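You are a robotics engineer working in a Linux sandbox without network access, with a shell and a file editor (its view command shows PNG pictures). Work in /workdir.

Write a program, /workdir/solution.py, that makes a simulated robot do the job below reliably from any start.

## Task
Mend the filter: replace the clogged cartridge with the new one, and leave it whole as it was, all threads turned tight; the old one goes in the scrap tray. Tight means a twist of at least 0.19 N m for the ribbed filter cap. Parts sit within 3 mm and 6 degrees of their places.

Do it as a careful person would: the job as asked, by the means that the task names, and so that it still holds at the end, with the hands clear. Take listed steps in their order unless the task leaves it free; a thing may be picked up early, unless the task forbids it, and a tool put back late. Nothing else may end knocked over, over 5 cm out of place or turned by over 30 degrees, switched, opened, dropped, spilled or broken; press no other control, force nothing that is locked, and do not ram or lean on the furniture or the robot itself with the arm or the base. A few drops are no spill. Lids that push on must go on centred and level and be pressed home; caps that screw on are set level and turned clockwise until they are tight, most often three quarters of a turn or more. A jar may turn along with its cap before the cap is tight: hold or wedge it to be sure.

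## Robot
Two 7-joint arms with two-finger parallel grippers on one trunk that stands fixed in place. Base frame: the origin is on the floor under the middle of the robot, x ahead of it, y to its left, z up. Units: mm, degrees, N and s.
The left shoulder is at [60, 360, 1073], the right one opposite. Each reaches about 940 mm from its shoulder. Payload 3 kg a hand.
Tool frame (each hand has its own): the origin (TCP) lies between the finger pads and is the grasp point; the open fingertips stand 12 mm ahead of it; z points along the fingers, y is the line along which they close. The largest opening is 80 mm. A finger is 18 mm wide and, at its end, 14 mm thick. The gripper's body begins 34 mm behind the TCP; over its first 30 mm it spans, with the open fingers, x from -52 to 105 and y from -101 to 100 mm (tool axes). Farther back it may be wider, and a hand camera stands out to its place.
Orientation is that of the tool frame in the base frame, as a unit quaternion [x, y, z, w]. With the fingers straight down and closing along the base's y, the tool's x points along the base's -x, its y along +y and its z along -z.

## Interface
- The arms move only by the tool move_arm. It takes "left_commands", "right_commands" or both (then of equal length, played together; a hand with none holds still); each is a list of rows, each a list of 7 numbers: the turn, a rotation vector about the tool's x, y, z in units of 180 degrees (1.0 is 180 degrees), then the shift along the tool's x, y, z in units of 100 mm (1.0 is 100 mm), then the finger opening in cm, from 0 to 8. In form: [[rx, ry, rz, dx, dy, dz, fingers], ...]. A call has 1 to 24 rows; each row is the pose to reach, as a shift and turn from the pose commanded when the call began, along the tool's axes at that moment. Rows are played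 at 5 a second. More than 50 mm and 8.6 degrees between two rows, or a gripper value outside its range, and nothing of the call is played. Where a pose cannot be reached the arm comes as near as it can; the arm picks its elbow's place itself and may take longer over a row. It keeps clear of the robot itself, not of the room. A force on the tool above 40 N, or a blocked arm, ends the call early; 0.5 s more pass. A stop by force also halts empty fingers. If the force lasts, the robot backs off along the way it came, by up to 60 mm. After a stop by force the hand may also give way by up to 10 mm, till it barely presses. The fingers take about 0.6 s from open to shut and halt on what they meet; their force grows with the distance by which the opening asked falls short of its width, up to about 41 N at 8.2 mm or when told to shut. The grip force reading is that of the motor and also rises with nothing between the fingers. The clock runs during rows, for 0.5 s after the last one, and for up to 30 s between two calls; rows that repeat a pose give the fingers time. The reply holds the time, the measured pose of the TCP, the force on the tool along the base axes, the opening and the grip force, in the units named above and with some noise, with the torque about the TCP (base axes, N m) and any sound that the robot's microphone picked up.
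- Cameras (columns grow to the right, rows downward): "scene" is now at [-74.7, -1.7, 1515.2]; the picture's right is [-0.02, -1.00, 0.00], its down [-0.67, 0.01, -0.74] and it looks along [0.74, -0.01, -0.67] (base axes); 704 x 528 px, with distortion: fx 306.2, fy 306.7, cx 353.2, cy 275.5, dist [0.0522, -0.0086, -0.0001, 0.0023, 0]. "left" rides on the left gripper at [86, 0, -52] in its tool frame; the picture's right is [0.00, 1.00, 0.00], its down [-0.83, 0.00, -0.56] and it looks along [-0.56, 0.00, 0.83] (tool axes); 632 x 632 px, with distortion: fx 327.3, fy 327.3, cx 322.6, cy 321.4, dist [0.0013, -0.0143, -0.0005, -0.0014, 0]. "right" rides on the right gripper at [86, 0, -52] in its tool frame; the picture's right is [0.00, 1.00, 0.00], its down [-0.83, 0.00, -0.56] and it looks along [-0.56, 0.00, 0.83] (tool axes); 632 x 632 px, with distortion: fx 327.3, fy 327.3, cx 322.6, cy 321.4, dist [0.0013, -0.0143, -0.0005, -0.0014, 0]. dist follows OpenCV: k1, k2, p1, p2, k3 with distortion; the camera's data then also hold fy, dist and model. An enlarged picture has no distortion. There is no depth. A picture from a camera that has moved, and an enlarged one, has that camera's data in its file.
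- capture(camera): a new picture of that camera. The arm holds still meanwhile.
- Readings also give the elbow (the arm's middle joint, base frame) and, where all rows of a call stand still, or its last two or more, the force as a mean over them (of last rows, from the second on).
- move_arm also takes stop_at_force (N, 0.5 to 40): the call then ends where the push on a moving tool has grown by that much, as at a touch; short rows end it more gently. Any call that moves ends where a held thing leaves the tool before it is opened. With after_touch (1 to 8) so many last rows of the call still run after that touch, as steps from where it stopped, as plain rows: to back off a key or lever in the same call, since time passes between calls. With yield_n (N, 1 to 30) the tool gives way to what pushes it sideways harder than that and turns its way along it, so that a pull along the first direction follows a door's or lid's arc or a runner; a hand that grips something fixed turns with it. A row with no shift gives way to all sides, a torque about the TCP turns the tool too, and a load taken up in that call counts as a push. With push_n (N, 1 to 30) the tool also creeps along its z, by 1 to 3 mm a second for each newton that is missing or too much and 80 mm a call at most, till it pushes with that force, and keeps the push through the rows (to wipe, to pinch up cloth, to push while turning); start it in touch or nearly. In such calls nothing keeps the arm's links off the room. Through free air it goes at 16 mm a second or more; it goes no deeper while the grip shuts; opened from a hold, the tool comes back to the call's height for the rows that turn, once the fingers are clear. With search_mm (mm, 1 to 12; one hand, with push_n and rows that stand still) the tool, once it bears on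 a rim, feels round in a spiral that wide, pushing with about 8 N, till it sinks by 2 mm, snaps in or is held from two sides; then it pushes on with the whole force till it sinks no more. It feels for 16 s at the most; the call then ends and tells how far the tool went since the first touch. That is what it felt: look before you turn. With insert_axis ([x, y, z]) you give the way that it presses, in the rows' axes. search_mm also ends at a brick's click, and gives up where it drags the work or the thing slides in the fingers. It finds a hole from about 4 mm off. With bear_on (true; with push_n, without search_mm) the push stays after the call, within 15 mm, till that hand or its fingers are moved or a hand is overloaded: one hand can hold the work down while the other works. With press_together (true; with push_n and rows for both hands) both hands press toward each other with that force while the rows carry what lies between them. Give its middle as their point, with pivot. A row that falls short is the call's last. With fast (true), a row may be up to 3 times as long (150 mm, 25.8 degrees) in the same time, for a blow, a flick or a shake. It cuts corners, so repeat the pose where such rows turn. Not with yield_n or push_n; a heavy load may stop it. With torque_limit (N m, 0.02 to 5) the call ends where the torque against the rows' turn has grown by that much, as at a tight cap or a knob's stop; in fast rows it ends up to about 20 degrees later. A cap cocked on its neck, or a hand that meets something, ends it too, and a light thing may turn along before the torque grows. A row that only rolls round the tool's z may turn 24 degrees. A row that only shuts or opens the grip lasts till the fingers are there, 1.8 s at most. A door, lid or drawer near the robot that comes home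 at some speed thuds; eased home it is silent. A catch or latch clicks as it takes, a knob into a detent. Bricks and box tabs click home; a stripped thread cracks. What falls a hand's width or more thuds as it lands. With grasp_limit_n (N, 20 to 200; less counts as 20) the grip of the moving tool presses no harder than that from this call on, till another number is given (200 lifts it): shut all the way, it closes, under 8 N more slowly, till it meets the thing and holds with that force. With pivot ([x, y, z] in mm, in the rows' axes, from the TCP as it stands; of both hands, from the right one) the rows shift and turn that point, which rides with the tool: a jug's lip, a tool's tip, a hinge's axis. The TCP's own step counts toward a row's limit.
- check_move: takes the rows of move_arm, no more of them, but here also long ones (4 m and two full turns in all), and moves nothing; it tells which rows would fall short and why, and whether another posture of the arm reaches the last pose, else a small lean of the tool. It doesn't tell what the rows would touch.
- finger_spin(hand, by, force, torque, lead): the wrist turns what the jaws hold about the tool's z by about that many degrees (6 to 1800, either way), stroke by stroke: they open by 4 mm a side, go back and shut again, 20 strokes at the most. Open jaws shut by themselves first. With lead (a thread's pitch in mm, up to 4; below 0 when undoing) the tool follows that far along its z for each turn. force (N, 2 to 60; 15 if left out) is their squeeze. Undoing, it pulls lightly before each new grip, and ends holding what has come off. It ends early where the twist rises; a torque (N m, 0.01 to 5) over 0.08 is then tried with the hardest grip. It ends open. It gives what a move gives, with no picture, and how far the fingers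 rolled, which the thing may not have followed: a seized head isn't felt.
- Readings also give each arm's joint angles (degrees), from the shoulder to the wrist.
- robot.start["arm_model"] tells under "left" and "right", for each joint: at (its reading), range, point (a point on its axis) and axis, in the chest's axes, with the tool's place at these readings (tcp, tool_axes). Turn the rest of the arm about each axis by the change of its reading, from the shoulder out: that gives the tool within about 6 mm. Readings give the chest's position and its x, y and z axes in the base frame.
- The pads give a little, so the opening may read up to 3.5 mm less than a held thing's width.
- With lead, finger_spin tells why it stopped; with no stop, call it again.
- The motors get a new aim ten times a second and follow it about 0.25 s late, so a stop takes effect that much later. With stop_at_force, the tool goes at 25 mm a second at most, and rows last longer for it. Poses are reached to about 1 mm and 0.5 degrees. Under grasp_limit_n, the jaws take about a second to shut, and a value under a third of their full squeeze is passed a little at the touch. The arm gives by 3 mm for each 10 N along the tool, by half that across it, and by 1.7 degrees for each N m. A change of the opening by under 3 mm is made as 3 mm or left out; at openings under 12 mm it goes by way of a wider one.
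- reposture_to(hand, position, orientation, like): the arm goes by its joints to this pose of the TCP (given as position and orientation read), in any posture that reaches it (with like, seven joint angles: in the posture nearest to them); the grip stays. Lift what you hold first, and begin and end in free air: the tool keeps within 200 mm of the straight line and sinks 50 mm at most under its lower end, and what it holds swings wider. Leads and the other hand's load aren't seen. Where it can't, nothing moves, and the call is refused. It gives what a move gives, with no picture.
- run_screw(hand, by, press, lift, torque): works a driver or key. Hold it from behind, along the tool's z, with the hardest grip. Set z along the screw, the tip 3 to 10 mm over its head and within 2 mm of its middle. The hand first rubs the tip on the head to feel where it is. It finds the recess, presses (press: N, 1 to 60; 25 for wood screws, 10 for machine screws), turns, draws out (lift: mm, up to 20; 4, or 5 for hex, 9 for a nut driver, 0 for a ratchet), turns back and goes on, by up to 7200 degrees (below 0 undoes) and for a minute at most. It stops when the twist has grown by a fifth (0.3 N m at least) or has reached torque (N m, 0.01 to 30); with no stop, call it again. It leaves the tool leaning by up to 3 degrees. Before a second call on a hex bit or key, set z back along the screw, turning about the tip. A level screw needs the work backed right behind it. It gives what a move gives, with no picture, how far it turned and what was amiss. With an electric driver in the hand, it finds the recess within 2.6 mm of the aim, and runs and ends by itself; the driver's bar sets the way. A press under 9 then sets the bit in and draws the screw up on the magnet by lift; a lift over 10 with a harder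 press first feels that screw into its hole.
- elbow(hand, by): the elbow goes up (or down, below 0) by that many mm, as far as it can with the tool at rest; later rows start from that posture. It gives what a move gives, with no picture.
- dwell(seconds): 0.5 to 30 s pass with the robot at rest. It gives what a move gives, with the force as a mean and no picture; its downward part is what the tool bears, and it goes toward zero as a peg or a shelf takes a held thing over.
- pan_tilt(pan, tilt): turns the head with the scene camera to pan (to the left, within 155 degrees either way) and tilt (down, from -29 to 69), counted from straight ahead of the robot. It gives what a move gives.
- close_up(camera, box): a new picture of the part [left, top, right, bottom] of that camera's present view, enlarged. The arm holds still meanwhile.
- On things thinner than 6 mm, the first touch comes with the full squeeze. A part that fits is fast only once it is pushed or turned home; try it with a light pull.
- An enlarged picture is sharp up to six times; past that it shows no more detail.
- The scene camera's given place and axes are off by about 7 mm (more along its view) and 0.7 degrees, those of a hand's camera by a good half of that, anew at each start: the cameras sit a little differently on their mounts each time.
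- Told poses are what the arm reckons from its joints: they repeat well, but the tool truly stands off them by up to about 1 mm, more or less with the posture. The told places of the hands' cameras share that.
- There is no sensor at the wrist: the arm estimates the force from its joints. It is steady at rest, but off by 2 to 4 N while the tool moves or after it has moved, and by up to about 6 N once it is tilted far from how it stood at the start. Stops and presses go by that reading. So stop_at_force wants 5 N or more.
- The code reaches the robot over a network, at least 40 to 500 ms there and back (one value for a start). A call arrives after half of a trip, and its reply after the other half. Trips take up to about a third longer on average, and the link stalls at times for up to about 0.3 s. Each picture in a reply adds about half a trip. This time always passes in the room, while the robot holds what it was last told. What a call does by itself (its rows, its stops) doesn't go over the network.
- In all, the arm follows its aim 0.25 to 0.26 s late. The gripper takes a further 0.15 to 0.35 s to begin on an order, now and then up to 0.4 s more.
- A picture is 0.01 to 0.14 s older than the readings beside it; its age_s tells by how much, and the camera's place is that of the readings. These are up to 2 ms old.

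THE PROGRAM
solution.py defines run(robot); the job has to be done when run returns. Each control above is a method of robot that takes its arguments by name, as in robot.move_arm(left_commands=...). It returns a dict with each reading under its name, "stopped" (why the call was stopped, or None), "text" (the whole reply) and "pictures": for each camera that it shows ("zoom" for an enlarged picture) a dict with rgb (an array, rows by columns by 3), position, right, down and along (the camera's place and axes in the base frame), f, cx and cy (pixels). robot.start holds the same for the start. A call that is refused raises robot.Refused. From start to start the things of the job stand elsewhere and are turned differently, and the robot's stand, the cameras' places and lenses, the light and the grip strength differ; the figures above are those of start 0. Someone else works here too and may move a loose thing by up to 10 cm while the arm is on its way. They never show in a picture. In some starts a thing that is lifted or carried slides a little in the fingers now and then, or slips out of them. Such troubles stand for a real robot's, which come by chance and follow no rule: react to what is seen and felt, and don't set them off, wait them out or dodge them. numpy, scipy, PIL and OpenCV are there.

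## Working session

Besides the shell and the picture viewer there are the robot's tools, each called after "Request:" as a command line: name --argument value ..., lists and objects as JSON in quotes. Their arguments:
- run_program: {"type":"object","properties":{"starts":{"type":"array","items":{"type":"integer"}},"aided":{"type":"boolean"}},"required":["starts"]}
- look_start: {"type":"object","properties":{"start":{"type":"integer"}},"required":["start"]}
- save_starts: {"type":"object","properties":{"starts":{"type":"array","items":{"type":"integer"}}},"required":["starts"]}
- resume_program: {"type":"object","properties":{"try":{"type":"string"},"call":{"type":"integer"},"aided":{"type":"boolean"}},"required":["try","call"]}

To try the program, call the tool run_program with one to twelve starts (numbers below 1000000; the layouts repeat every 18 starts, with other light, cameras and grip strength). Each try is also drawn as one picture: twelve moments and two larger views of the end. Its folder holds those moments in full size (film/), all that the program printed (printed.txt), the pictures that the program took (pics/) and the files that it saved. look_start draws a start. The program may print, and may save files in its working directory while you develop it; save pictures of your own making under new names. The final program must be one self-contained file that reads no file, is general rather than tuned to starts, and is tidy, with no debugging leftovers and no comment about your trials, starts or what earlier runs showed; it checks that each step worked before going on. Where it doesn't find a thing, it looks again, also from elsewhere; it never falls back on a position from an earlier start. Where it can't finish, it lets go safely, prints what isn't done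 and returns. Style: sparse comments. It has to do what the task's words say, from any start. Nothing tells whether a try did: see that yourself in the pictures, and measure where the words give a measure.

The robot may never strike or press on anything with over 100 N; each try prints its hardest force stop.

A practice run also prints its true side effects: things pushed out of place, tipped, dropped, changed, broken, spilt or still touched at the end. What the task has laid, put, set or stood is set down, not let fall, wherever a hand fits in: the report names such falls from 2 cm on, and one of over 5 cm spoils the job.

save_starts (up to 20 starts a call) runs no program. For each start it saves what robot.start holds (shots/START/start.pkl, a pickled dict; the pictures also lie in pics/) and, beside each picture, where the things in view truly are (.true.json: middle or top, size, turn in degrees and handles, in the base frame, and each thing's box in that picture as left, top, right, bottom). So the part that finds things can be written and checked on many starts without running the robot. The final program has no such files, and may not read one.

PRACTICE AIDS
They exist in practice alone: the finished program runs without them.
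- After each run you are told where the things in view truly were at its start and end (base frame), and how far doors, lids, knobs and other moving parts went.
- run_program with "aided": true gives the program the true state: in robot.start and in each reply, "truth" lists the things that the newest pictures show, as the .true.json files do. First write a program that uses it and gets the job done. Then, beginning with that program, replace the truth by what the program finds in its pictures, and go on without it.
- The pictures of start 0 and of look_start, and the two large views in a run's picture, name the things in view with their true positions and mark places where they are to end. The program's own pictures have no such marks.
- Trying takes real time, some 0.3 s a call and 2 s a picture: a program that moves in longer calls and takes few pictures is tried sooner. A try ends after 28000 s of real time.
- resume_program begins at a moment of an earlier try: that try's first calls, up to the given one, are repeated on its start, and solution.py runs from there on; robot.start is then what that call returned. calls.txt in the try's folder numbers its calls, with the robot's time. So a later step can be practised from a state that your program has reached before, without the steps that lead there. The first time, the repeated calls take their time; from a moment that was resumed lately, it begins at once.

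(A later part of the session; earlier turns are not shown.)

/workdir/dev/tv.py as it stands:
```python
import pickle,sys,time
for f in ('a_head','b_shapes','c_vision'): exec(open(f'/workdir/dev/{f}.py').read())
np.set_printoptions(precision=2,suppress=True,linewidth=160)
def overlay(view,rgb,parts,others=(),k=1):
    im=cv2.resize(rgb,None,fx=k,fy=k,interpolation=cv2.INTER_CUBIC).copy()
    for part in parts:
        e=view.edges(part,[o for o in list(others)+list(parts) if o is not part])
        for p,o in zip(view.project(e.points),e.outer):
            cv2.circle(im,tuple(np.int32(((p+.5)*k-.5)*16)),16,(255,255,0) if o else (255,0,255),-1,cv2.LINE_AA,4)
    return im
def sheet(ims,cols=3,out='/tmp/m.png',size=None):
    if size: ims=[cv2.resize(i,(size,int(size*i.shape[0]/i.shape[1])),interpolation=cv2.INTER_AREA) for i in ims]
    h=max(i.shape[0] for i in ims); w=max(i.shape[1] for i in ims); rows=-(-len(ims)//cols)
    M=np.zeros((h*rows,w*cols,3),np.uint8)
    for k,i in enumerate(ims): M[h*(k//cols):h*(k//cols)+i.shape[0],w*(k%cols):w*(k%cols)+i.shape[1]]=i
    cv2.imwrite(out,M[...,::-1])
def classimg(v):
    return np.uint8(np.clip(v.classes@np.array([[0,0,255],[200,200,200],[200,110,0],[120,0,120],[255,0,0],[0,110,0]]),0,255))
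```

```bash
cd /workdir; cat dev/g_job.py dev/z_dev.py dev/x_drop.py
```

```text
# ---------------------------------------------------------------- the job

STROKE = 150.0
LEAD = PITCH * STROKE / 360
# The arm's torque reading wanders by some 0.15 N m, so the cap is turned well past the 0.19 N m asked.
FIRM_TWIST = 0.45
TRIES = 7


class Job(Worker):
    def __init__(self, robot):
        super().__init__(robot)
        self.surveyed = self.tight = self.checked = False

    @property
    def body(self):
        return self.bench.parts[BODY]

    def inside(self, shape):
        return shape in self.bench.parts and shape in self.bench.whole(self.body).shape.members

    def gap(self, shape):
        """How high a part stands above its seat."""
        return (self.bench.parts[shape].foot - self.body.foot)[2] - SEATS[shape]

    def home(self, shape, play=0.0):
        return (self.inside(shape) and shape not in self.unplaced and self.bench.parts[shape].lean < 5
                and self.gap(shape) < 3.5 + play)

    def scrapped(self):
        old = self.bench.parts.get(OLD)
        return bool(old and self.bench.tray and OLD not in self.unplaced and self.bench.in_tray(old.middle, 15)
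                    and old.surface()[:, 2].min() < self.bench.level + 15)

    def survey(self):
        """Finds the things, and learns on the filter how the cameras sit."""
        bench = self.bench
        for view in self.overviews():
            bench.chart(view)
            bench.find_card(view)
            hits = bench.spot(view, CLOSED)
            if hits and hits[0][0] > SEEN:
                break
        else:
            raise Trouble("the filter is nowhere to be seen")
        closed = bench.note(hits[0][1])
        for arm in self.arms:
            found = self.study(arm, closed, ALL_ROUND)
            if not found:
                raise Trouble("the filter is not where it seemed to be")
            closed = bench.note(found[0])
        bench.level = closed.foot[2]
        bench.note(closed._replace(shape=CLOSED.under(OLD, SEATS[OLD]).under(STOPPER, SEATS[STOPPER])))
        view = next(self.overviews())
        for _, seen in bench.spot(view, CLOSED, closed.middle)[:1]:
            turned = swing(unit(seen.middle - view.eye), unit(closed.middle - view.eye))
            self.head.error[3:] += turned @ view.told_axes * (norm(turned) < 3)
        log("cameras", None, [*self.left.camera.error, *self.right.camera.error, *self.head.error[3:]])
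        bench.chart(view)
        bench.find_card(view)
        bench.find_tray(view)
        for score, new in bench.spot(view, NEW, leans=(0,))[:1]:
            log("new", new, score, view)
            if score > SEEN:
                bench.note(new)
        self.surveyed = True

    def seated(self, views, guess, play):
        """Notes the part if the views show it up to that far above or below the guess."""
        others = self.bench.others(guess)
        part = fit(views, slide(views, guess, play, others, UP[None]), others, (2, 2, 0.01 + play / 5, 2, 2))
        merits = [merit(view, part, others) for view in views]
        log("seated", part, [*merits, *(part.foot - guess.foot)], *views)
        if np.mean(merits) > (SEEN if play else SEEN - 0.12):
            return self.bench.note(part)

    def inspect(self, arm):
        """Measures the filter, and sees what it holds."""
        bench = self.bench
        whole = bench.whole(self.body)
        loosely_capped = whole._replace(shape=BODY.under(CAP, SEATS[CAP] + THREAD))
        for guess in itertools.chain((whole, self.body, loosely_capped), self.sightings(whole.shape)):
            found = self.study(arm, guess)
            if found:
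                break
        else:
            raise Trouble("the filter is nowhere to be seen")
        whole, views = bench.note(found[0]._replace(shape=whole.shape)), found[1]
        if CAP in whole.shape.members or CAP not in bench.parts:
            bench.parts.pop(CAP, None)
            self.seated(views, self.body.carrying(CAP, SEATS[CAP] + THREAD * 0.7), 12)
        if not self.inside(CAP):
            for shape in (STOPPER, OLD, NEW):
                if shape in whole.shape.members or shape not in bench.parts:
                    bench.parts.pop(shape, None)
                    self.seated(views, self.body.carrying(shape, SEATS[shape]), 0 if self.inside(STOPPER) else 12)

    def locate(self, shape):
        """A part with what stands on it, whether in the filter or loose."""
        bench = self.bench
        if self.inside(shape):
            return bench.whole(bench.parts[shape])
        if shape is STOPPER and OLD in bench.parts and not self.inside(OLD):
            if STOPPER not in bench.parts or STOPPER in bench.whole(bench.parts[OLD]).shape.members:
                old, views = self.find(OLD)
                bench.parts.pop(STOPPER, None)
                for end in (old, old.flipped()) if old.lean > 45 else (old,):
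                    if self.seated(views, end.carrying(STOPPER, SEATS[STOPPER] - SEATS[OLD]), 10 * (old.lean < 45)):
                        return bench.parts[STOPPER]
        return self.find(shape)[0]

    def find_dropped_parts(self):
        for shape in SEATS:
            if shape in self.unplaced and shape not in self.bench.parts:
                self.locate(shape)

    def straddle_cap(self):
        """Brings a hand straight down round the cap. Returns the arm and the grip."""
        cap, grip = self.bench.parts[CAP]._replace(axis=UP), grip_on(CAP, 48, 0)
        for arm in self.arms:
            axes = pointing(arm.bearing(cap.foot))
            if arm.solve(cap.top + UP * 60, axes) is not None:
                self.reach_for(arm, grip, cap, axes)
                return arm, grip
        raise Trouble("the cap is out of reach")

    def regrip(self, arm, grip, stroke, limit=200):
        """Opens, turns the wrist back for that stroke and grips the cap again."""
        if arm.opening == 0:
            arm.jaws(opening_for(grip))
        arm.roll((arm.model["range"][6].mean() - arm.joints[6]) * arm.wrist_sense - stroke / 2, rate=22)
        self.close_on(arm, grip, limit)

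    def stroke(self, arm, degrees, rate, **options):
        """Turns the cap, following its thread."""
        before = arm.aim[0]
        stopped = arm.roll(degrees, PITCH * degrees / 360, rate, **options)
        if not stopped:
            gap = np.clip(self.gap(CAP) + (arm.aim[0] - before)[2], 0, THREAD)
            self.bench.note(self.bench.parts[CAP].shifted(UP * (gap - self.gap(CAP))))
        return stopped

    def take_cap_off(self):
        self.tight = False
        left = 0 if CAP in self.unplaced else THREAD + 0.5 - max(self.gap(CAP), 0)
        arm, grip = self.straddle_cap()
        for _ in range(14):
            self.regrip(arm, grip, -STROKE)
            self.stroke(arm, -STROKE, 18)
            left -= LEAD
            if left < 0:
                before = arm.position[2]
                arm.rise(4, 2)
                log("pull", None, arm.position[2] - before)
                if arm.position[2] - before > 2.6:
                    break
                arm.rise(-4 - LEAD)
        else:
            raise Trouble("the cap does not come off")
        self.lift(arm, self.bench.parts[CAP].shifted(UP * 4), 62)
        self.park(arm, self.body.foot + [0, math.copysign(120, arm.shoulder[1]), 0])

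    def find_tray(self):
        if not any(self.bench.find_tray(view) for view in self.overviews()):
            raise Trouble("the tray is nowhere to be seen")

    def scrap_old(self):
        old, tray = self.locate(OLD), self.bench.tray
        heading = math.degrees(math.atan2(tray.axes[1, 0], tray.axes[0, 0]))
        goals = [resting(old.shape, tray.origin, self.bench.level + TRAY_FLOOR, lean, heading + turned)
                 for lean, turned in ((0, 0), (90, 0), (90, 180))]
        plan = self.fetch(old, goals[1:] if old.lean > 45 else goals[:1])
        old = self.set_down(plan.arm, plan.goal, plan.goal_axes)
        try:
            self.still_there(plan.arm.look(), old, self.bench.others(old), 6)
        except Trouble:
            self.find(OLD)

    def insert_new(self):
        goal = self.body.carrying(NEW, SEATS[NEW])
        plan = self.fetch(self.locate(NEW), [goal])
        self.seat(plan.arm, goal, plan.goal_axes, self.body, 94)

    def insert_stopper(self):
        new = self.bench.parts[NEW]
        goal = new.carrying(STOPPER, SEATS[STOPPER] - SEATS[NEW])
        plan = self.fetch(self.locate(STOPPER), [goal])
        self.seat(plan.arm, goal, plan.goal_axes, new, 16)

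    def put_cap_on(self):
        goal = self.body.carrying(CAP, SEATS[CAP] + THREAD)
        plan = self.fetch(self.locate(CAP), [goal])
        self.seat(plan.arm, goal, plan.goal_axes, self.bench.whole(self.body), 64)

    def tighten(self):
        arm, grip = self.straddle_cap()
        free = []
        for count in range(12):
            self.regrip(arm, grip, STROKE, 25)
            if count == 0:
                arm.rise(-1)
            for _ in range(1 if self.gap(CAP) > LEAD + 1 else 3):
                far = self.gap(CAP) > LEAD + 1
                free.append(arm.twist)
                stopped = self.stroke(arm, STROKE if far else STROKE / 3, 15 if far else 3, torque_limit=FIRM_TWIST)
                log("stroke", None, [self.gap(CAP), arm.joints[6], free[-1], arm.twist, bool(stopped)])
                for _ in range(12 if stopped else 0):
                    arm.roll(2)
                    twist = arm.twist - np.median(free)
                    log("twist", None, twist)
                    if twist > FIRM_TWIST:
                        arm.jaws(opening_for(grip))
                        arm.rise(50)
                        self.tight = True
                        return
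                if far or stopped:
                    break
        self.unplaced.add(CAP)
        raise Trouble("the cap does not get tight")

    def check(self):
        self.find_tray()
        self.find(OLD)
        self.checked = True

    def undone(self):
        """The steps still to do, in their order, with the arm that looks at the filter before each."""
        if not self.surveyed:
            return [(self.survey, None)]
        filled = self.home(NEW) and self.home(STOPPER)
        cocked = CAP in self.unplaced or (self.tight and not self.home(CAP))
        return [(step, arm) for step, arm, needed in (
            (self.find_dropped_parts, self.right, self.unplaced - set(self.bench.parts)),
            (self.take_cap_off, self.right, self.inside(CAP) and (cocked or not filled)),
            (self.scrap_old, self.left, not self.scrapped()),
            (self.insert_new, self.right, not self.home(NEW)),
            (self.insert_stopper, self.left, not self.home(STOPPER)),
            (self.put_cap_on, self.right, not self.home(CAP, THREAD + 1)),
            (self.tighten, self.right, not self.tight),
            (self.check, self.right, not self.checked)) if needed]

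    def advance(self):
        step, arm = self.undone()[0]
        if step == self.scrap_old:
            self.find_tray()
        if arm:
            self.inspect(arm)
        if step == self.undone()[0][0]:
            log(step.__name__.upper(), None)
            step()

    def attempt(self, action, *arguments):
        try:
            action(*arguments)
            return True
        except (Trouble, self.robot.Refused) as trouble:
            print(f"Trouble: {trouble}.")
            return False

    def work(self):
        tries = Counter()
        while self.undone() and tries[self.undone()[0]] < TRIES:
            tries[self.undone()[0]] += 1
            if not self.attempt(self.advance):
                any(self.attempt(self.let_go) for _ in range(3))
        for arm in self.arms:
            self.attempt(self.rest, arm)


def run(robot):
    job = Job(robot)
    job.work()
    undone = [step.__name__.replace("_", " ") for step, _ in job.undone()]
    print(f"Not done: {', '.join(undone)}." if undone else "The filter is mended.")


# ---- development wrapper
import pickle, time, traceback
np.set_printoptions(precision=2, suppress=True, linewidth=200)
TRUE_NAMES = {NEW: 'cartridge', OLD: 'clogged cartridge', CAP: 'ribbed filter cap', STOPPER: 'cartridge stopper', BODY: 'washer filter body'}
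DEV = dict(truth={}, n=0, clock=0, calls=[], views=[], hook=None)
class Spy:
    def __init__(s, robot):
        s._r = robot; s.start = robot.start; s.Refused = robot.Refused; s._see('start', {}, robot.start); DEV['n'] = 0
    def _see(s, name, kw, r):
        DEV['n'] += 1; DEV['clock'] = r.get('clock', DEV['clock'])
        for t in r.get('truth', []):
            if 'centre' in t: DEV['truth'][t['name']] = (DEV['n'], t)
        c = dict(r)
        if 'pictures' in c: c['pictures'] = {k: {a: b for a, b in p.items() if a != 'rgb'} for k, p in c['pictures'].items()}
        DEV['calls'].append((name, kw, c))
        if r.get('stopped'): print('      stop:', r['stopped'][:200])
        ex = {k: v for k, v in r.items() if not k.startswith(('left_', 'right_', 'chest', 'head', 'text', 'truth', 'pictures', 'clock', 'stopped', 'arm_model', 'taken', 'left joints', 'right joints'))}
        ex = {k: v for k, v in ex.items() if not k.startswith(('stops so far', 'hardest press')) and 'times; it has' not in k}
        if ex: print('      extra', DEV['n'], ex)
    def __getattr__(s, name):
        def call(**kw):
            r = getattr(s._r, name)(**kw); s._see(name, kw, r); return r
        return call
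_View_init = View.__init__
def _init(self, camera, picture, jaws=None):
    _View_init(self, camera, picture, jaws); self.n = DEV['n']
View.__init__ = _init
def log(tag, part, values=None, *views):
    s = '%3d %4.0fs %-7s' % (DEV['n'], DEV['clock'], tag)
    if part is not None:
        kind = next(iter(part.shape.members)); m = part.point(kind.height / 2)
        s += ' %s%s %s %.0f*' % (kind.name[:7], '+' * (len(part.shape.members) - 1), m.round(0), part.lean)
        n, t = DEV['truth'].get(TRUE_NAMES[kind], (0, None))
        if t:
            s += ' err %s %s*%s' % ((m - t['centre']).round(1), t['tilt'], '' if n == DEV['n'] else ' (@%d)' % n)
        for v in views:
            DEV['views'].append((tag, v.n, v.camera.name, v.camera.error.copy(), v.jaws, [(k.name, h) for k, h in part.shape.members.items()], part.foot, part.axis))
    OUT.append(s + ' ' + ('' if values is None else str(np.array(values, float).round(2))))
OUT = []
_print = print
def print(*a):
    s = ' '.join(map(str, a)); OUT.append(s)
    if not s.startswith(('      stop: stopped in row', '==')) or 'as much as was asked' not in s and 'torque grew' not in s and not s.startswith('=='):
        _print('[%d %.0fs]' % (DEV['n'], DEV['clock']), s[:260] if 'Traceback' not in s else s[-900:])
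_run = run
def run(robot):
    t = time.process_time()
    try:
        _run(Spy(robot))
    except Exception:
        print(traceback.format_exc())
    print('cpu', time.process_time() - t, 'clock', DEV['clock'])
    open('log.txt', 'w').write('\n'.join(OUT) + '\n')
    pickle.dump(dict(calls=DEV['calls'], views=DEV['views']), open('rec.pkl', 'wb'))


# ---- test harness: lets a held part fall once, at a random moment
import os, random
random.seed(os.urandom(8))
DROP = dict(shape=random.choice(DROP_SHAPES), skip=random.choice(DROP_CALLS), done=False)
_play = Arm.play
def _play_and_drop(self, steps, **options):
    if self.held and not DROP['done'] and self.held.shape.name == DROP['shape'][0] and norm(steps[-1][1]) > 15 and not options:
        if (DROP['shape'][0] == 'cap') and (DROP['shape'][1] != (NEW in JOB[0].bench.parts and JOB[0].inside(NEW))):
            return _play(self, steps, **options)
        DROP['skip'] -= 1
        if DROP['skip'] < 0:
            DROP['done'] = True
            k = random.randint(1, len(steps))
            held, self.held = self.held, None
            self.opening = 0.0
            rows = steps[:k]
            self.robot.move_arm(**{self.side + '_commands': [[*map(float, np.r_[np.divide(w, 180), np.divide(d, 100)]), 0 if i < k - 3 else (self.width + 8) / 10] for i, (w, d) in enumerate(rows + rows[-1:] * (k < 4) * 2)]})
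            self.read(self.robot.move_arm(**{self.side + '_commands': [[0] * 6 + [(self.width + 3) / 10]] * 2}))
            self.read(self.robot.move_arm(**{self.side + '_commands': [[0] * 7] * 2}))
            self.aim = self.position, self.axes
            print('TEST DROP', DROP, k, len(steps), self.position.round())
            raise Trouble(f"the {held.shape.name} slipped out of the fingers")
    return _play(self, steps, **options)
Arm.play = _play_and_drop
JOB = []
_job_init = Job.__init__
def _keep(self, robot):
    _job_init(self, robot); JOB.append(self)
Job.__init__ = _keep
```

```bash
cd /workdir; cat dev/lv.py dev/elb.py dev/calls.py dev/slides.py; cat runs/018_start17/log.txt | cut -c1-220 | head -220
```

```text
import pickle,glob,sys,time,os
for f in ('a_head','b_shapes','c_vision','d_arm','e_world'): exec(open(f'/workdir/dev/{f}.py').read())
exec('def overlay'+open('/workdir/dev/tv.py').read().split('def overlay')[1])
np.set_printoptions(precision=2,suppress=True,linewidth=180)
NAMES={s.name:s for s in (NEW,OLD,CAP,STOPPER,BODY)}
TRUE_NAMES = {NEW: 'cartridge', OLD: 'clogged cartridge', CAP: 'ribbed filter cap', STOPPER: 'cartridge stopper', BODY: 'washer filter body'}
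class Run:
    def __init__(s,d):
        s.d=d; R=pickle.load(open(d+'/rec.pkl','rb')); s.calls=R['calls']; s.logged=R['views']
        files=[f for f in sorted(glob.glob(d+'/pics/*.png'),key=lambda f:int(os.path.basename(f).split('_')[0])) if not os.path.basename(f).startswith('000')]
        ns=[i for i,c in enumerate(s.calls) if i and c[2].get('pictures')]
        s.file=dict(zip(ns,files)) if len(ns)==len(files) else None
        s.err={}
        for tag,n,cam,err,*_ in s.logged: s.err[cam]=err
    def rgb(s,n): return cv2.imread(s.file[n])[...,::-1].copy()
    def view(s,n):
        (k,p),=s.calls[n][2]['pictures'].items(); name='scene' if k=='zoom' else k
        cam=Camera(name); cam.error=s.err.get(name,np.zeros(6)).copy()
        for m in sorted(s.file):
            (kk,pp),=s.calls[m][2]['pictures'].items()
            if kk==name and m<n: View(cam,dict(pp,rgb=s.rgb(m))); break
        r=next(c[2] for c in s.calls[n::-1] if 'left_position' in c[2]); jaws=None
        if name!='scene': jaws=(np.array(r[name+'_position']),Rotation.from_quat(r[name+'_orientation']).as_matrix(),r[name+'_grip_width'])
        return View(cam,dict(p,rgb=s.rgb(n)),jaws)
    def truth(s,n,shape):
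        for t in s.calls[n][2].get('truth',[]):
            if t['name']==TRUE_NAMES[shape] and 'centre' in t: return t
    def parts(s,n):
        out=[]
        for tag,m,cam,err,jaws,mem,foot,axis in s.logged:
            if m==n:
                sh=NAMES[mem[0][0]]
                for nm,h in mem[1:]: sh=sh.under(NAMES[nm],h)
                out.append((tag,Part(sh,foot,axis)))
        return out
def crop(view,im,point,mm,k,size=420):
    c=(view.project(point)+.5)*k; h=mm*view.scale(point)*k
    M=np.array([[size/2/h,0,size/2-c[0]*size/2/h],[0,size/2/h,size/2-c[1]*size/2/h]])
    return cv2.warpAffine(im,M,(size,size),flags=cv2.INTER_AREA)
import pickle,sys,glob,numpy as np
np.set_printoptions(precision=0,suppress=True,linewidth=200)
for d in sys.argv[1:]:
    try: R=pickle.load(open(d+'/rec.pkl','rb'))
    except Exception: continue
    C=R['calls']
    el=np.array([c[2]['left_elbow'] for c in C if 'left_elbow' in c[2]]); er=np.array([c[2]['right_elbow'] for c in C if 'right_elbow' in c[2]])
    print(d,'left elbow max y',el[el[:,1].argmax()],'right min y',er[er[:,1].argmin()], 'min x', el[:,0].min(), er[:,0].min())
    for i,(n,kw,r) in enumerate(C):
        if any('leant' in k for k in r) and r.get('stopped'):
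            print('    ',i,n,'elbow',np.array(r['left_elbow']),'tcp',np.array(r['left_position']),'q',np.array(r['left_joint angles']))
import pickle,sys,numpy as np
from scipy.spatial.transform import Rotation as R
np.set_printoptions(precision=1,suppress=True,linewidth=220)
C=pickle.load(open(sys.argv[1]+'/rec.pkl','rb'))['calls']
a,b=(int(sys.argv[2]),int(sys.argv[3])) if len(sys.argv)>3 else (0,9999)
for i,(n,kw,r) in enumerate(C):
    if not a<=i<=b: continue
    side='left' if 'left_commands' in kw or kw.get('hand')=='left' else 'right'
    if n in('capture','close_up','start'): print(i,n,kw); continue
    M=R.from_quat(r[side+'_orientation']).as_matrix(); rows=kw.get(side+'_commands',[[0]*7])
    print(i,n[:5],side[0],len(rows),(np.array(rows[-1])*[180,180,180,100,100,100,10]),{k[:6]:v for k,v in kw.items() if 'comm' not in k} or '','->',np.array(r[side+'_position']),'yaw %.1f tilt %.0f'%(np.degrees(np.arctan2(-M[0,1],M[1,1])),np.degrees(np.arccos(min(1,-M[2,2])))),'w',r[side+'_grip_width'],'F',r[side+'_wrist_force'],'Tz',r[side+'_ft_torque'][2],np.int32(r[side+'_joint angles']) if len(sys.argv)!=5 else '',(r['stopped'] or '')[:30])
import pickle,sys,numpy as np
from scipy.spatial.transform import Rotation
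np.set_printoptions(precision=1,suppress=True,linewidth=200)
N=('cartridge','clogged cartridge','ribbed filter cap','cartridge stopper')
for d in sys.argv[1:]:
    try: C=pickle.load(open(d+'/rec.pkl','rb'))['calls']
    except Exception: continue
    for side in ('left','right'):
        ref={}
        for i,(n,kw,r) in enumerate(C):
            if side+'_position' not in r: continue
            if side+'_commands' not in kw: continue
            if kw[side+'_commands'][-1][6]>0 or r[side+'_grip_force']<10: ref={}; continue
            p=np.array(r[side+'_position']); A=Rotation.from_quat(r[side+'_orientation']).as_matrix()
            for t in r.get('truth',[]):
                if t['name'] in N and 'centre' in t:
                    o=(np.array(t['centre'])-p)@A
                    w=r[side+'_grip_width']
                    kind={'ribbed filter cap':w>45,'cartridge stopper':w<20}.get(t['name'],25<w<40)
                    if np.linalg.norm(o)<60 and kind:
                        tt=np.degrees(np.arccos(-A[2,2]))
                        if t['name'] in ref and (np.linalg.norm(o-ref[t['name']][0])>2.4):
                            print(d,i,side,t['name'],'moved',o-ref[t['name']][0],'tilt',ref[t['name']][1],'->',t['tilt'],'tool tilt %.0f'%tt,'z',p[2], (r['stopped'] or '')[:60])
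                        ref[t['name']]=(o,t['tilt'])
  0    0s SURVEY  
  7   18s first   filter+ [715.  53. 806.] 0* err [ 4.1 -0.6  3.6] 0* [0.74]
 16   41s study   filter+ [711.  55. 805.] 0* err [0.  0.7 3.1] 0* [0.69 0.69 0.67 0.67 0.61]
 22   58s first   filter+ [706.  54. 808.] 0* err [-5.4 -0.3  5.9] 0* [0.75]
 31   81s study   filter+ [711.  54. 803.] 0* err [-0.2 -0.1  1. ] 0* [0.7  0.7  0.5  0.64 0.61]
 35   90s cameras [ 2.06 -0.38  5.87 -0.44  0.08  0.12  2.9  -2.78 -0.85 -0.08  0.13 -0.09  0.21 -0.02 -0.02]
 35   90s new     new car [ 665. -174.  793.] 0* err [ 0.5 -1.7 -0.6] 0* 0.77
 38  101s first   filter+++ [711.  55. 805.] 0* err [-0.1  0.8  3.1] 0* [0.75]
 40  108s study   filter+++ [711.  55. 805.] 0* err [-0.1  0.7  3.3] 0* [0.7  0.69]
 40  108s seated  cap [711.  55. 885.] 0* err [-0.1  0.7  2.8] 0* [ 0.76  0.76 -0.05  0.1  -6.23]
 40  108s TAKE_CAP_OFF 
 42  111s there   cap [711.  55. 885.] 0* err [-0.2  0.6  2.5] 0* [ 0.78 -0.3  -0.19 -0.26]
 45  120s closed  54.4
 49  131s closed  54.4
 53  142s closed  54.4
 57  152s closed  54.4
 61  163s closed  54.4
 65  173s closed  54.4
 69  184s closed  54.4
 73  194s closed  54.4
 75  200s pull    3.3
 81  213s held    cap [759. -90. 899.] 0* err [-0.   0.1  2.3] 1* [ 0.68 -0.85  0.19  0.45]
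 81  213s slid    cap [759. -90. 899.] 0* err [-0.2  0.1  2.3] 1* [ 0.68 -0.66  0.28  0.52]
 81  213s bare    [63. 63.]
 83  217s held    cap [760. -91. 799.] 1* err [-0.1  0.3  1.9] 1* [0.66 0.15 0.33 0.07]
 83  217s slid    cap [760. -91. 799.] 1* err [-0.2  0.3  1.8] 1* [0.66 0.11 0.36 0.04]
      stop: stopped in row 8 (right hand): the force on the tool changed by as much as was asked; the commanded pose now lies on the row's line, as far along as the tool got
 86  225s lowered cap [761. -90. 775.] 0* err [-0.3  0.4  2.1] 0* [0.65 0.58 1.65]
 96  253s first   filter++ [711.  54. 803.] 0* err [-0.2 -0.2  1.4] 0* [0.59]
 98  259s study   filter++ [711.  54. 803.] 0* err [-0.1 -0.2  0.9] 0* [0.51 0.54]
 98  259s seated  stopper [711.  54. 896.] 1* err [-0.   0.   0.3] 0* [ 0.75  0.69 -0.07  0.5  -0.5 ]
 98  259s seated  old car [711.  54. 837.] 1* err [-0.3  0.3  0.4] 0* [ 0.37  0.38 -0.41  1.35  0.01]
 98  259s SCRAP_OLD 
100  262s there   old car+ [710.  55. 837.] 1* err [-0.6  0.8  0.2] 0* [ 0.65 -0.46  0.14 -0.22]
102  269s closed  33.5
108  283s held    old car+ [726. 367. 922.] 1* err [ 0.1 -0.1 -0.7] 1* [ 0.72  1.5  -0.75 -0.59]
108  283s slid    old car+ [726. 367. 922.] 1* err [ 0.2 -0.1 -0.8] 1* [ 0.72  1.61 -0.76 -0.71]
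108  283s bare    [63. 63.]
110  286s held    old car+ [725. 368. 823.] 0* err [ 0.3 -0.4 -0.3] 0* [ 0.72 -0.18 -0.09  0.01]
110  286s slid    old car+ [725. 368. 823.] 0* err [ 0.2 -0.4 -0.3] 0* [ 0.72 -0.23 -0.08  0.04]
      stop: stopped in row 9 (left hand): the force on the tool changed by as much as was asked; the commanded pose now lies on the row's line, as far along as the tool got
113  294s lowered old car+ [725. 367. 798.] 0* err [ 0.5 -0.6 -0.4] 0* [ 0.58  0.14 -0.86]
116  299s there   old car+ [726. 368. 798.] 0* err [ 0.9 -0.3 -0.5] 0* [ 0.73  0.49  0.18 -0.06]
122  316s first   filter [711.  56. 804.] 0* err [-0.4  1.8  1.5] 0* [0.71]
124  322s study   filter [711.  55. 805.] 0* err [0.  1.1 2.5] 0* [0.67 0.64]
124  322s INSERT_NEW 
126  327s first   new car [ 665. -171.  796.] 0* err [-0.4  1.4  1.5] 0* [0.8]
128  333s study   new car [ 665. -171.  796.] 0* err [-0.3  0.8  2.4] 0* [0.79 0.79]
130  336s there   new car [ 665. -171.  796.] 0* err [-0.1  0.9  2.3] 0* [ 0.8   0.29  0.09 -0.12]
132  343s closed  33.5
138  356s held    new car [711.  56. 932.] 0* err [-0.2  1.   2.4] 0* [ 0.67  0.64  0.56 -0.69]
138  356s slid    new car [711.  56. 932.] 0* err [-0.   1.   2.3] 0* [ 0.67  0.74  0.6  -0.81]
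138  356s there   filter [711.  55. 804.] 0* err [0.1 0.7 2.5] 0* [ 0.64 -0.11 -0.28 -0.06]
      stop: stopped in row 9 (right hand): the force on the tool changed by as much as was asked; the commanded pose now lies on the row's line, as far along as the tool got
141  368s lowered new car [712.  55. 839.] 0* err [-0.2  0.7  2. ] 1* [ 0.59 -0.57  0.  ]
148  388s first   filter+ [711.  53. 802.] 0* err [-0.2 -0.6  0.2] 0* [0.65]
150  394s study   filter+ [711.  54. 802.] 0* err [-0.1 -0.5  0.3] 0* [0.63 0.66]
150  394s seated  new car [711.  54. 837.] 0* err [-0.3 -0.5 -0.4] 0* [ 0.63  0.66 -0.48  0.09 -0.22]
150  394s INSERT_STOPPER 
152  400s first   old car+ [725. 367. 797.] 0* err [-0.1 -1.2 -0.7] 0* [0.71]
154  406s study   old car+ [725. 368. 799.] 0* err [-0.2 -0.4  1.1] 0* [0.66 0.65]
154  406s seated  stopper [725. 368. 858.] 1* err [-0.  -0.3  0.6] 0* [ 0.74  0.75 -0.1   0.18 -0.97]
156  410s there   stopper [725. 368. 858.] 1* err [-0.3 -0.4  0.5] 0* [ 0.71 -0.26 -0.05 -0.08]
158  417s closed  14.4
164  430s held    stopper [711.  53. 911.] 1* err [ 0.1 -0.2 -1.4] 1* [ 0.69 -0.15  0.01 -0.9 ]
164  430s slid    stopper [709.  54. 912.] 12* err [-2.1  1.  -0.3] 1* [0.74 0.53 0.17 0.51]
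164  430s there   new car [711.  54. 837.] 0* err [-0.1 -0.4 -0.4] 0* [ 0.62  0.38  0.09 -0.05]
166  432s held    stopper [711.  54. 912.] 0* err [-2.1  0.5  1. ] 11* [ 0.71 -0.12 -0.21  0.42]
166  432s slid    stopper [711.  53. 912.] 5* err [-1.6 -0.3  0.6] 11* [ 0.73  1.09 -1.91  0.12]
166  432s there   new car [710.  53. 837.] 0* err [-0.6 -0.6 -0.4] 0* [ 0.62 -0.26 -0.26 -0.01]
      stop: stopped in row 5 (left hand): the force on the tool changed by as much as was asked; the commanded pose now lies on the row's line, as far along as the tool got
169  440s lowered stopper [711.  53. 901.] 0* err [-2.7  0.2  0.8] 12* [ 0.34 -0.21  4.76]
172  444s held    stopper [710.  53. 912.] 1* err [-2.   0.2  0.5] 12* [ 0.71  0.03 -0.07 -0.26]
172  444s slid    stopper [711.  53. 911.] 6* err [-1.  -0.5 -0.2] 12* [ 0.74  2.07 -1.35 -0.96]
172  444s there   new car [711.  53. 837.] 0* err [-0.4 -0.5 -0.4] 0* [ 0.6  -0.1  -0.14 -0.01]
      stop: stopped in row 6 (left hand): the force on the tool changed by as much as was asked; the commanded pose now lies on the row's line, as far along as the tool got
175  451s lowered stopper [711.  53. 901.] 1* err [-2.   0.4  0.8] 12* [ 0.04 -0.16  4.74]
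178  455s held    stopper [710.  53. 912.] 0* err [-2.8  0.9  1. ] 12* [0.72 0.11 0.   0.02]
178  455s slid    stopper [711.  52. 912.] 5* err [-2.1  0.4  0.5] 12* [ 0.75  1.75 -1.25 -0.37]
178  455s there   new car [710.  53. 837.] 0* err [-0.6 -0.7 -0.4] 0* [ 0.62 -0.2  -0.31 -0.04]
      stop: stopped in row 5 (left hand): the force on the tool changed by as much as was asked; the commanded pose now lies on the row's line, as far along as the tool got
181  462s lowered stopper [709.  54. 904.] 0* err [-2.7  0.8  1. ] 13* [-1.59  0.35  7.98]
184  466s held    stopper [710.  54. 912.] 1* err [-1.8  0.6  0.8] 13* [ 0.69  0.4   0.25 -0.1 ]
184  466s slid    stopper [711.  53. 911.] 7* err [-0.6 -0.4 -0.1] 13* [ 0.75  2.77 -1.74 -0.95]
184  466s there   new car [710.  53. 837.] 0* err [-0.5 -0.7 -0.4] 0* [ 0.6  -0.18 -0.33 -0.02]
      stop: stopped in row 5 (left hand): the force on the tool changed by as much as was asked; the commanded pose now lies on the row's line, as far along as the tool got
187  473s lowered stopper [712.  52. 902.] 1* err [-0.4 -0.6  0.1] 20* [ 0.63 -0.96  6.  ]
190  477s held    stopper [710.  54. 913.] 0* err [-0.7 -0.1  0.6] 19* [ 0.68 -0.16  0.    0.19]
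190  477s slid    stopper [710.  54. 913.] 1* err [-0.7 -0.2  0.7] 19* [ 0.68 -0.08 -0.19  0.28]
190  477s there   new car [710.  54. 837.] 0* err [-0.6 -0.4 -0.4] 0* [ 0.67 -0.09  0.12 -0.03]
      stop: stopped in row 6 (left hand): the force on the tool changed by as much as was asked; the commanded pose now lies on the row's line, as far along as the tool got
193  484s lowered stopper [711.  55. 904.] 0* err [-0.9 -0.4  0.1] 20* [0.18 1.06 8.05]
196  488s held    stopper [711.  54. 912.] 0* err [-1.5  0.2  0.7] 20* [ 0.68  0.02 -0.24  0.51]
196  488s slid    stopper [711.  54. 912.] 1* err [-1.6  0.2  1.1] 20* [ 0.66  0.06 -0.48  0.9 ]
196  488s there   new car [710.  54. 837.] 0* err [-0.5 -0.4 -0.4] 0* [ 0.66 -0.1   0.08 -0.02]
      stop: stopped in row 5 (left hand): the force on the tool changed by as much as was asked; the commanded pose now lies on the row's line, as far along as the tool got
199  495s lowered stopper [711.  53. 904.] 0* err [-1.  -0.4  0.8] 20* [-0.01 -0.83  7.77]
202  499s held    stopper [710.  54. 912.] 0* err [-1.2 -0.5  0.9] 20* [ 0.68 -0.07  0.32 -0.15]
202  499s slid    stopper [710.  53. 911.] 2* err [-0.8 -0.8  0.4] 20* [ 0.68  0.54 -0.28 -0.65]
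202  499s there   new car [710.  54. 837.] 0* err [-0.6 -0.4 -0.4] 0* [ 0.65 -0.15 -0.01 -0.03]
      stop: stopped in row 5 (left hand): the force on the tool changed by as much as was asked; the commanded pose now lies on the row's line, as far along as the tool got
205  506s lowered stopper [708.  55. 905.] 0* err [-1.1 -0.5  0.9] 20* [-3.07  1.04  8.82]
208  510s held    stopper [710.  53. 912.] 0* err [-0.5 -0.2  1. ] 20* [ 0.68 -0.12 -0.17  0.13]
208  510s slid    stopper [711.  53. 912.] 1* err [-0.5 -0.2  1. ] 20* [ 0.67 -0.03 -0.32  0.13]
208  510s there   new car [710.  54. 837.] 0* err [-0.5 -0.5 -0.4] 0* [ 0.66 -0.1  -0.01 -0.  ]
210  512s held    stopper [713.  52. 912.] 0* err [-1.4 -0.3  0.7] 20* [ 0.71 -0.08 -0.1   0.01]
210  512s slid    stopper [713.  51. 912.] 4* err [-1.  -0.6  0.6] 20* [ 0.72  1.08 -1.1  -0.09]
210  512s there   new car [711.  53. 837.] 0* err [-0.5 -0.6 -0.4] 0* [ 0.67 -0.06 -0.18 -0.02]
      stop: stopped in row 6 (left hand): the force on the tool changed by as much as was asked; the commanded pose now lies on the row's line, as far along as the tool got
213  520s lowered stopper [713.  51. 902.] 0* err [-0.7 -0.7  0.7] 19* [ 2.43 -2.16  5.69]
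Trouble: the stopper does not go into its seat.
218  530s held    stopper [640. -90. 880.] 37* err [-0.8 -0.   0.1] 17* [0.59 0.05 0.03 0.18]
218  530s slid    stopper [640. -90. 880.] 37* err [-0.7 -0.   0.2] 17* [0.6  0.17 0.01 0.3 ]
218  530s bare    [63. 63.]
220  534s held    stopper [640. -90. 780.] 37* err [-1.1 -0.1 -0.1] 18* [ 0.42  0.02  0.05 -0.09]
220  534s slid    stopper [643. -94. 779.] 37* err [ 2.3 -4.1 -0.9] 18* [ 0.57  3.1  -4.23 -1.02]
      stop: stopped in row 10 (left hand): the force on the tool changed by as much as was asked; the commanded pose now lies on the row's line, as far along as the tool got
223  542s lowered stopper [640. -90. 753.] 37* err [ 2.5 -3.3 -0.8] 18* [ 0.5  -0.27 -1.42]
228  553s first   filter+ [711.  53. 802.] 0* err [-0.4 -0.7  0.4] 0* [0.66]
230  558s study   filter+ [711.  53. 803.] 0* err [-0.3 -0.5  0.7] 0* [0.63 0.65]
230  558s seated  new car [710.  53. 837.] 0* err [-0.8 -0.5 -0.2] 0* [ 0.64  0.68 -0.92  0.2  -0.47]
230  558s INSERT_STOPPER 
235  575s first   stopper [642. -91. 753.] 180* err [ 0.  -0.6 -1.3] 0* [0.63 0.79 0.76 0.76 0.44 0.39 0.31]
237  582s study   stopper [642. -89. 749.] 177* err [-0.4  0.8 -4.7] 0* [0.76 0.75]
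Trouble: the stopper cannot be gripped where it is.
244  603s first   filter+ [711.  54. 803.] 0* err [-0.3 -0.5  0.7] 0* [0.66]
246  609s study   filter+ [711.  54. 803.] 0* err [-0.2 -0.3  0.9] 0* [0.65 0.66]
246  609s seated  new car [710.  54. 837.] 0* err [-0.6 -0.3 -0.3] 0* [ 0.63  0.68 -0.71  0.15 -0.69]
246  609s INSERT_STOPPER 
251  626s first   stopper [642. -89. 750.] 177* err [-0.3  0.7 -4.4] 0* [0.8  0.79 0.78 0.66 0.42 0.32 0.31]
253  632s study   stopper [642. -89. 749.] 177* err [-0.5  1.  -4.9] 0* [0.74 0.75]
Trouble: the stopper cannot be gripped where it is.
260  653s first   filter+ [711.  54. 803.] 0* err [-0.2 -0.4  1.2] 0* [0.66]
262  659s study   filter+ [711.  53. 803.] 0* err [-0.2 -0.6  0.8] 0* [0.64 0.66]
262  659s seated  new car [710.  53. 837.] 0* err [-0.5 -0.6 -0.4] 0* [ 0.63  0.69 -0.57  0.08 -0.72]
262  659s INSERT_STOPPER 
267  675s first   stopper [642. -89. 749.] 177* err [-0.4  0.7 -4.7] 0* [0.8  0.79 0.66 0.64 0.38 0.35 0.3 ]
269  681s study   stopper [641. -89. 749.] 177* err [-0.6  0.8 -4.9] 0* [0.76 0.75]
Trouble: the stopper cannot be gripped where it is.
276  702s first   filter+ [711.  53. 803.] 0* err [-0.3 -0.5  0.9] 0* [0.67]
278  708s study   filter+ [711.  53. 803.] 0* err [-0.2 -0.6  0.9] 0* [0.64 0.66]
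278  708s seated  new car [710.  53. 837.] 0* err [-0.6 -0.7 -0.4] 0* [ 0.64  0.69 -0.68  0.03 -0.8 ]
278  708s INSERT_STOPPER 
283  725s first   stopper [642. -89. 749.] 177* err [-0.   0.6 -4.6] 0* [0.79 0.79 0.77 0.69 0.36 0.34 0.34]
285  731s study   stopper [642. -89. 749.] 177* err [-0.3  0.8 -5.2] 0* [0.75 0.75]
Trouble: the stopper cannot be gripped where it is.
292  752s first   filter+ [711.  54. 803.] 0* err [-0.4 -0.1  1.3] 0* [0.65]
294  758s study   filter+ [711.  54. 803.] 0* err [-0.3 -0.4  1.1] 0* [0.64 0.66]
294  758s seated  new car [710.  54. 837.] 1* err [-0.9 -0.4 -0.3] 0* [ 0.64  0.69 -1.03  0.07 -0.88]
294  758s INSERT_STOPPER 
300  777s first   stopper [642. -89. 749.] 177* err [-0.1  0.9 -4.9] 0* [0.8  0.79 0.76 0.75 0.39 0.38 0.29]
302  783s study   stopper [642. -89. 749.] 177* err [-0.3  0.9 -5.2] 0* [0.76 0.75]
Trouble: the stopper cannot be gripped where it is.
309  804s first   filter+ [711.  54. 803.] 0* err [-0.1 -0.2  1.2] 0* [0.65]
311  810s study   filter+ [711.  54. 803.] 0* err [-0.1 -0.5  0.9] 0* [0.64 0.66]
311  810s seated  new car [711.  53. 836.] 0* err [-0.5 -0.6 -0.5] 0* [ 0.64  0.68 -0.6  -0.03 -0.9 ]
311  810s INSERT_STOPPER 
317  828s first   stopper [642. -89. 749.] 177* err [-0.3  0.9 -4.8] 0* [0.79 0.79 0.78 0.67 0.39 0.38 0.34]
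319  835s study   stopper [642. -89. 749.] 177* err [-0.4  0.9 -4.8] 0* [0.76 0.74]
Trouble: the stopper cannot be gripped where it is.
Not done: insert stopper, put cap on, tighten, check.
cpu 37.094759849999996 clock 849.9
```

```bash
cd /workdir; python3 dev/elb.py runs/018_start7; python3 dev/calls.py runs/018_start7 1 45 | cut -c1-250; cat runs/018_start7/printed.txt | tail -30 | cut -c1-300
```

```text
runs/018_start7 left elbow max y [ 188.  426. 1366.] right min y [ 190. -428. 1365.] min x -57.0 -57.1
1 move_ r 12 [   0.     0.     0.  -210.1  -87.8   17.2   80. ]  -> [ 659.8 -340.1 1120.2] yaw -0.0 tilt 0 w 80.0 F [1.0, -0.2, 0.6] Tz 0.01 [  2   7   0 101   0  70   1] 
2 move_ r 12 [  0.    0.    0.  239.9   0.    0.1  80. ]  -> [ 420.4 -340.3 1119.6] yaw -0.0 tilt 0 w 80.0 F [0.7, -0.6, 0.0] Tz 0.11 [  2 -35   0 145   0  70   2] 
3 move_ l 8 [  0.    0.    0.  -81.4  91.2 -36.4  80. ]  -> [ 659.6  340.1 1120.2] yaw -0.0 tilt 0 w 80.0 F [0.3, -0.5, -0.1] Tz 0.0 [  0   7   2 101   0  70   2] 
4 move_ l 12 [  0.    0.    0.  239.9  -0.    0.1  80. ]  -> [ 420.1  339.6 1120.2] yaw -0.0 tilt 0 w 80.0 F [0.5, 0.7, -0.6] Tz 0.13 [  0 -35   2 145   1  70   2] 
5 capture {'camera': 'scene'}
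6 move_ r 19 [   0.     0.   -35.4 -157.6  347.8  134.    80. ]  -> [577.1   7.7 985.4] yaw 35.2 tilt 0 w 80.0 F [0.4, -0.4, 0.6] Tz 0.12 [ 20  20  16 104  -7  55   4] 
7 capture {'camera': 'right'}
8 move_ r 13 [-0.  -0.  54.6 24.1  3.9 24.3 80. ]  -> [555.9  -3.7 961.9] yaw -19.1 tilt 0 w 80.0 F [-0.4, 0.6, 1.4] Tz 0.13 [ 26  17  10 112  -3  50  57] 
9 capture {'camera': 'right'}
10 move_ r 24 [   0.     0.  -108.     0.1    0.1    0.1   80. ]  -> [555.6  -2.9 961.6] yaw 88.7 tilt 0 w 80.0 F [1.0, 0.4, 1.4] Tz 0.07 [ 13  19  23 111 -10  51 -46] 
11 move_ r 13 [ -0.    0.  -52.   -0.1   0.    0.   80. ]  -> [555.9  -2.7 961.3] yaw 140.8 tilt 0 w 80.0 F [1.3, -0.3, 1.8] Tz 0.17 [  6  20  31 111 -13  51 -95] 
12 capture {'camera': 'right'}
13 move_ r 18 [ 24.8 -10.3  73.7  -4.4  16.3   8.7  80. ]  -> [541.5 -12.8 953.2] yaw 63.4 tilt 25 w 80.0 F [-0.5, 1.5, 0.6] Tz 0.08 [ 16  10  18 134 -12  10 -20] 
14 capture {'camera': 'right'}
15 move_ r 9 [  4.5 -16.6  29.8   8.9   5.    6.7  80. ]  -> [536.8 -16.1 942. ] yaw 35.7 tilt 42 w 80.0 F [-1.3, 3.1, -0.1] Tz -0.13 [ 43  14 -10 142  -9 -18   9] 
16 capture {'camera': 'right'}
17 move_ r 18 [  13.    40.6   34.1  -52.5 -334.7 -191.3   80. ]  -> [ 659.8 -340.  1119.6] yaw 0.3 tilt 0 w 80.0 F [0.8, 0.7, 1.4] Tz 0.1 [-59  17  68 101 -17  73  13] 
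18 repos r 1 [0 0 0 0 0 0 0] {'hand': 'right', 'positi': [659.9400000000002, -340.00000000000017, 1119.8799999999999], 'like': [2.78177577037937, 7.454809045958303, -0.9322775783258805, 101.7684998391513, 0.16648239898997144, 70.83397332390578, 1.698
19 move_ r 12 [  0.    0.    0.  239.5   0.3   0.2  80. ]  -> [ 420.3 -340.2 1119.8] yaw 0.1 tilt 0 w 80.0 F [1.0, -0.4, 1.1] Tz 0.02 [  2 -35   1 145   0  70   2] 
20 move_ l 18 [   0.     0.    35.7 -140.2 -339.9  133.7   80. ]  -> [560.3   0.  986. ] yaw -35.5 tilt 0 w 80.0 F [-0.1, 1.5, 1.0] Tz 0.07 [ 18  17  19 109  -7  54   5] 
21 capture {'camera': 'left'}
22 move_ l 13 [  0.    0.  -54.7  -1.4  -2.3  26.4  80. ]  -> [560.1  -2.1 960.2] yaw 19.0 tilt 0 w 80.0 F [0.7, -0.5, -0.6] Tz 0.0 [ 24  19  11 110  -4  51  58] 
23 capture {'camera': 'left'}
24 move_ l 24 [  0.   -0.  108.    0.   -0.1   0.1  80. ]  -> [560.1  -2.6 959.8] yaw -89.0 tilt 0 w 80.0 F [0.2, 1.1, 0.0] Tz -0.03 [ 11  20  26 110 -11  51 -45] 
25 move_ l 13 [-0.  -0.  52.  -0.1 -0.   0.  80. ]  -> [560.2  -2.5 959.9] yaw -140.8 tilt 0 w 80.0 F [-0.6, 0.9, 0.7] Tz 0.0 [  4  22  34 110 -15  51 -94] 
26 capture {'camera': 'left'}
27 move_ l 18 [-24.8 -10.3 -73.7  -4.4 -16.3   8.7  80. ]  -> [546.8   6.7 950.9] yaw -63.7 tilt 25 w 80.0 F [-0.7, 0.2, 0.3] Tz 0.18 [ 14  12  19 132 -14  11 -19] 
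28 capture {'camera': 'left'}
29 move_ l 9 [ -4.5 -16.6 -29.8   9.   -5.1   6.4  80. ]  -> [541.3  11.1 940.9] yaw -36.3 tilt 42 w 80.0 F [-0.5, -0.3, -0.5] Tz 0.13 [ 44  15 -10 141 -12 -18  11] 
30 capture {'camera': 'left'}
31 move_ l 4 [ 0.  -0.   0.  -6.7  0.  -7.5 80. ]  -> [541.2  11.2 950.8] yaw -36.3 tilt 42 w 80.0 F [-1.1, 0.2, -1.9] Tz 0.1 [ 43  14 -10 141 -12 -17  11] 
32 move_ l 18 [ -13.2   40.6  -34.5  -40.3  335.8 -191.    80. ]  -> [ 659.   340.7 1119. ] yaw 0.1 tilt 0 w 80.0 F [0.4, 0.0, -0.4] Tz 0.07 [-59  17  68 101 -16  72  13] 
33 repos l 1 [0 0 0 0 0 0 0] {'hand': 'left', 'positi': [659.6999999999998, 340.2099999999998, 1119.6999999999998], 'like': [2.1994561856591366, 7.334756254895495, -0.3097689141296234, 101.97779937265635, 0.0021741119535763354, 70.64681276998547, 1.9
34 move_ l 12 [  0.    0.    0.  239.6   0.4  -0.6  80. ]  -> [ 419.9  340.5 1120.2] yaw 0.1 tilt 0 w 80.0 F [0.8, 0.3, 0.0] Tz -0.03 [  3 -35   0 145   0  70   3] 
35 capture {'camera': 'scene'}
36 move_ r 24 [   0.    -0.2 -108.  -131.4  317.4  139.    80. ]  -> [551.1 -22.2 980.7] yaw 108.1 tilt 0 w 80.0 F [0.3, -1.3, 0.6] Tz 0.04 [ 24  14  10 114  -3  51 -71] 
37 move_ r 4 [  0.    0.   -7.6 -18.3 -15.5  10.1  80. ]  -> [560.    0.1 970.9] yaw 115.7 tilt 0 w 80.0 F [0.6, 0.7, 0.3] Tz 0.06 [ 24  18  11 110  -4  52 -76] 
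38 capture {'camera': 'right'}
39 move_ r 19 [ -0.1   0.   80.    0.1  -0.4 -16.   80. ]  -> [560.2   0.1 986.9] yaw 35.7 tilt 0 w 80.0 F [1.4, -0.5, 0.0] Tz 0.07 [ 32  16   3 109  -1  54   0] 
40 capture {'camera': 'right'}
41 move_ r 4 [ 0.  -0.  -0.   0.1  0.1 43.2 75.5]  -> [560.8   0.1 944.2] yaw 35.7 tilt 0 w 76.0 F [-0.3, -0.6, 1.1] Tz 0.08 [ 35  20   0 111   0  48   0] 
42 capture {'camera': 'right'}
43 move_ r 13 [ 0.  -0.   0.   0.2  0.1 45.3 75.5] {'stop_a': 9} -> [560.5   0.5 898.8] yaw 35.7 tilt 0 w 76.0 F [0.9, -0.8, 1.0] Tz 0.07 [ 35  24   0 112   0  43   0] 
44 move_ r 3 [ 0.   0.  29.9  0.   0.   0.  75.5]  -> [560.3  -0.  898.7] yaw 5.8 tilt 0 w 76.0 F [-0.5, -0.5, 0.9] Tz 0.11 [ 39  24  -3 112   2  43  28] 
45 move_ r 2 [0. 0. 0. 0. 0. 0. 0.] {'grasp_': 200} -> [560.1  -0.1 898.4] yaw 5.7 tilt 0 w 52.8 F [-0.4, -0.6, 0.9] Tz 0.09 [ 39  24  -3 112   2  43  28] 
[260 554s] The filter is mended.
[260 554s] cpu 22.836950178000002 clock 554.2
```

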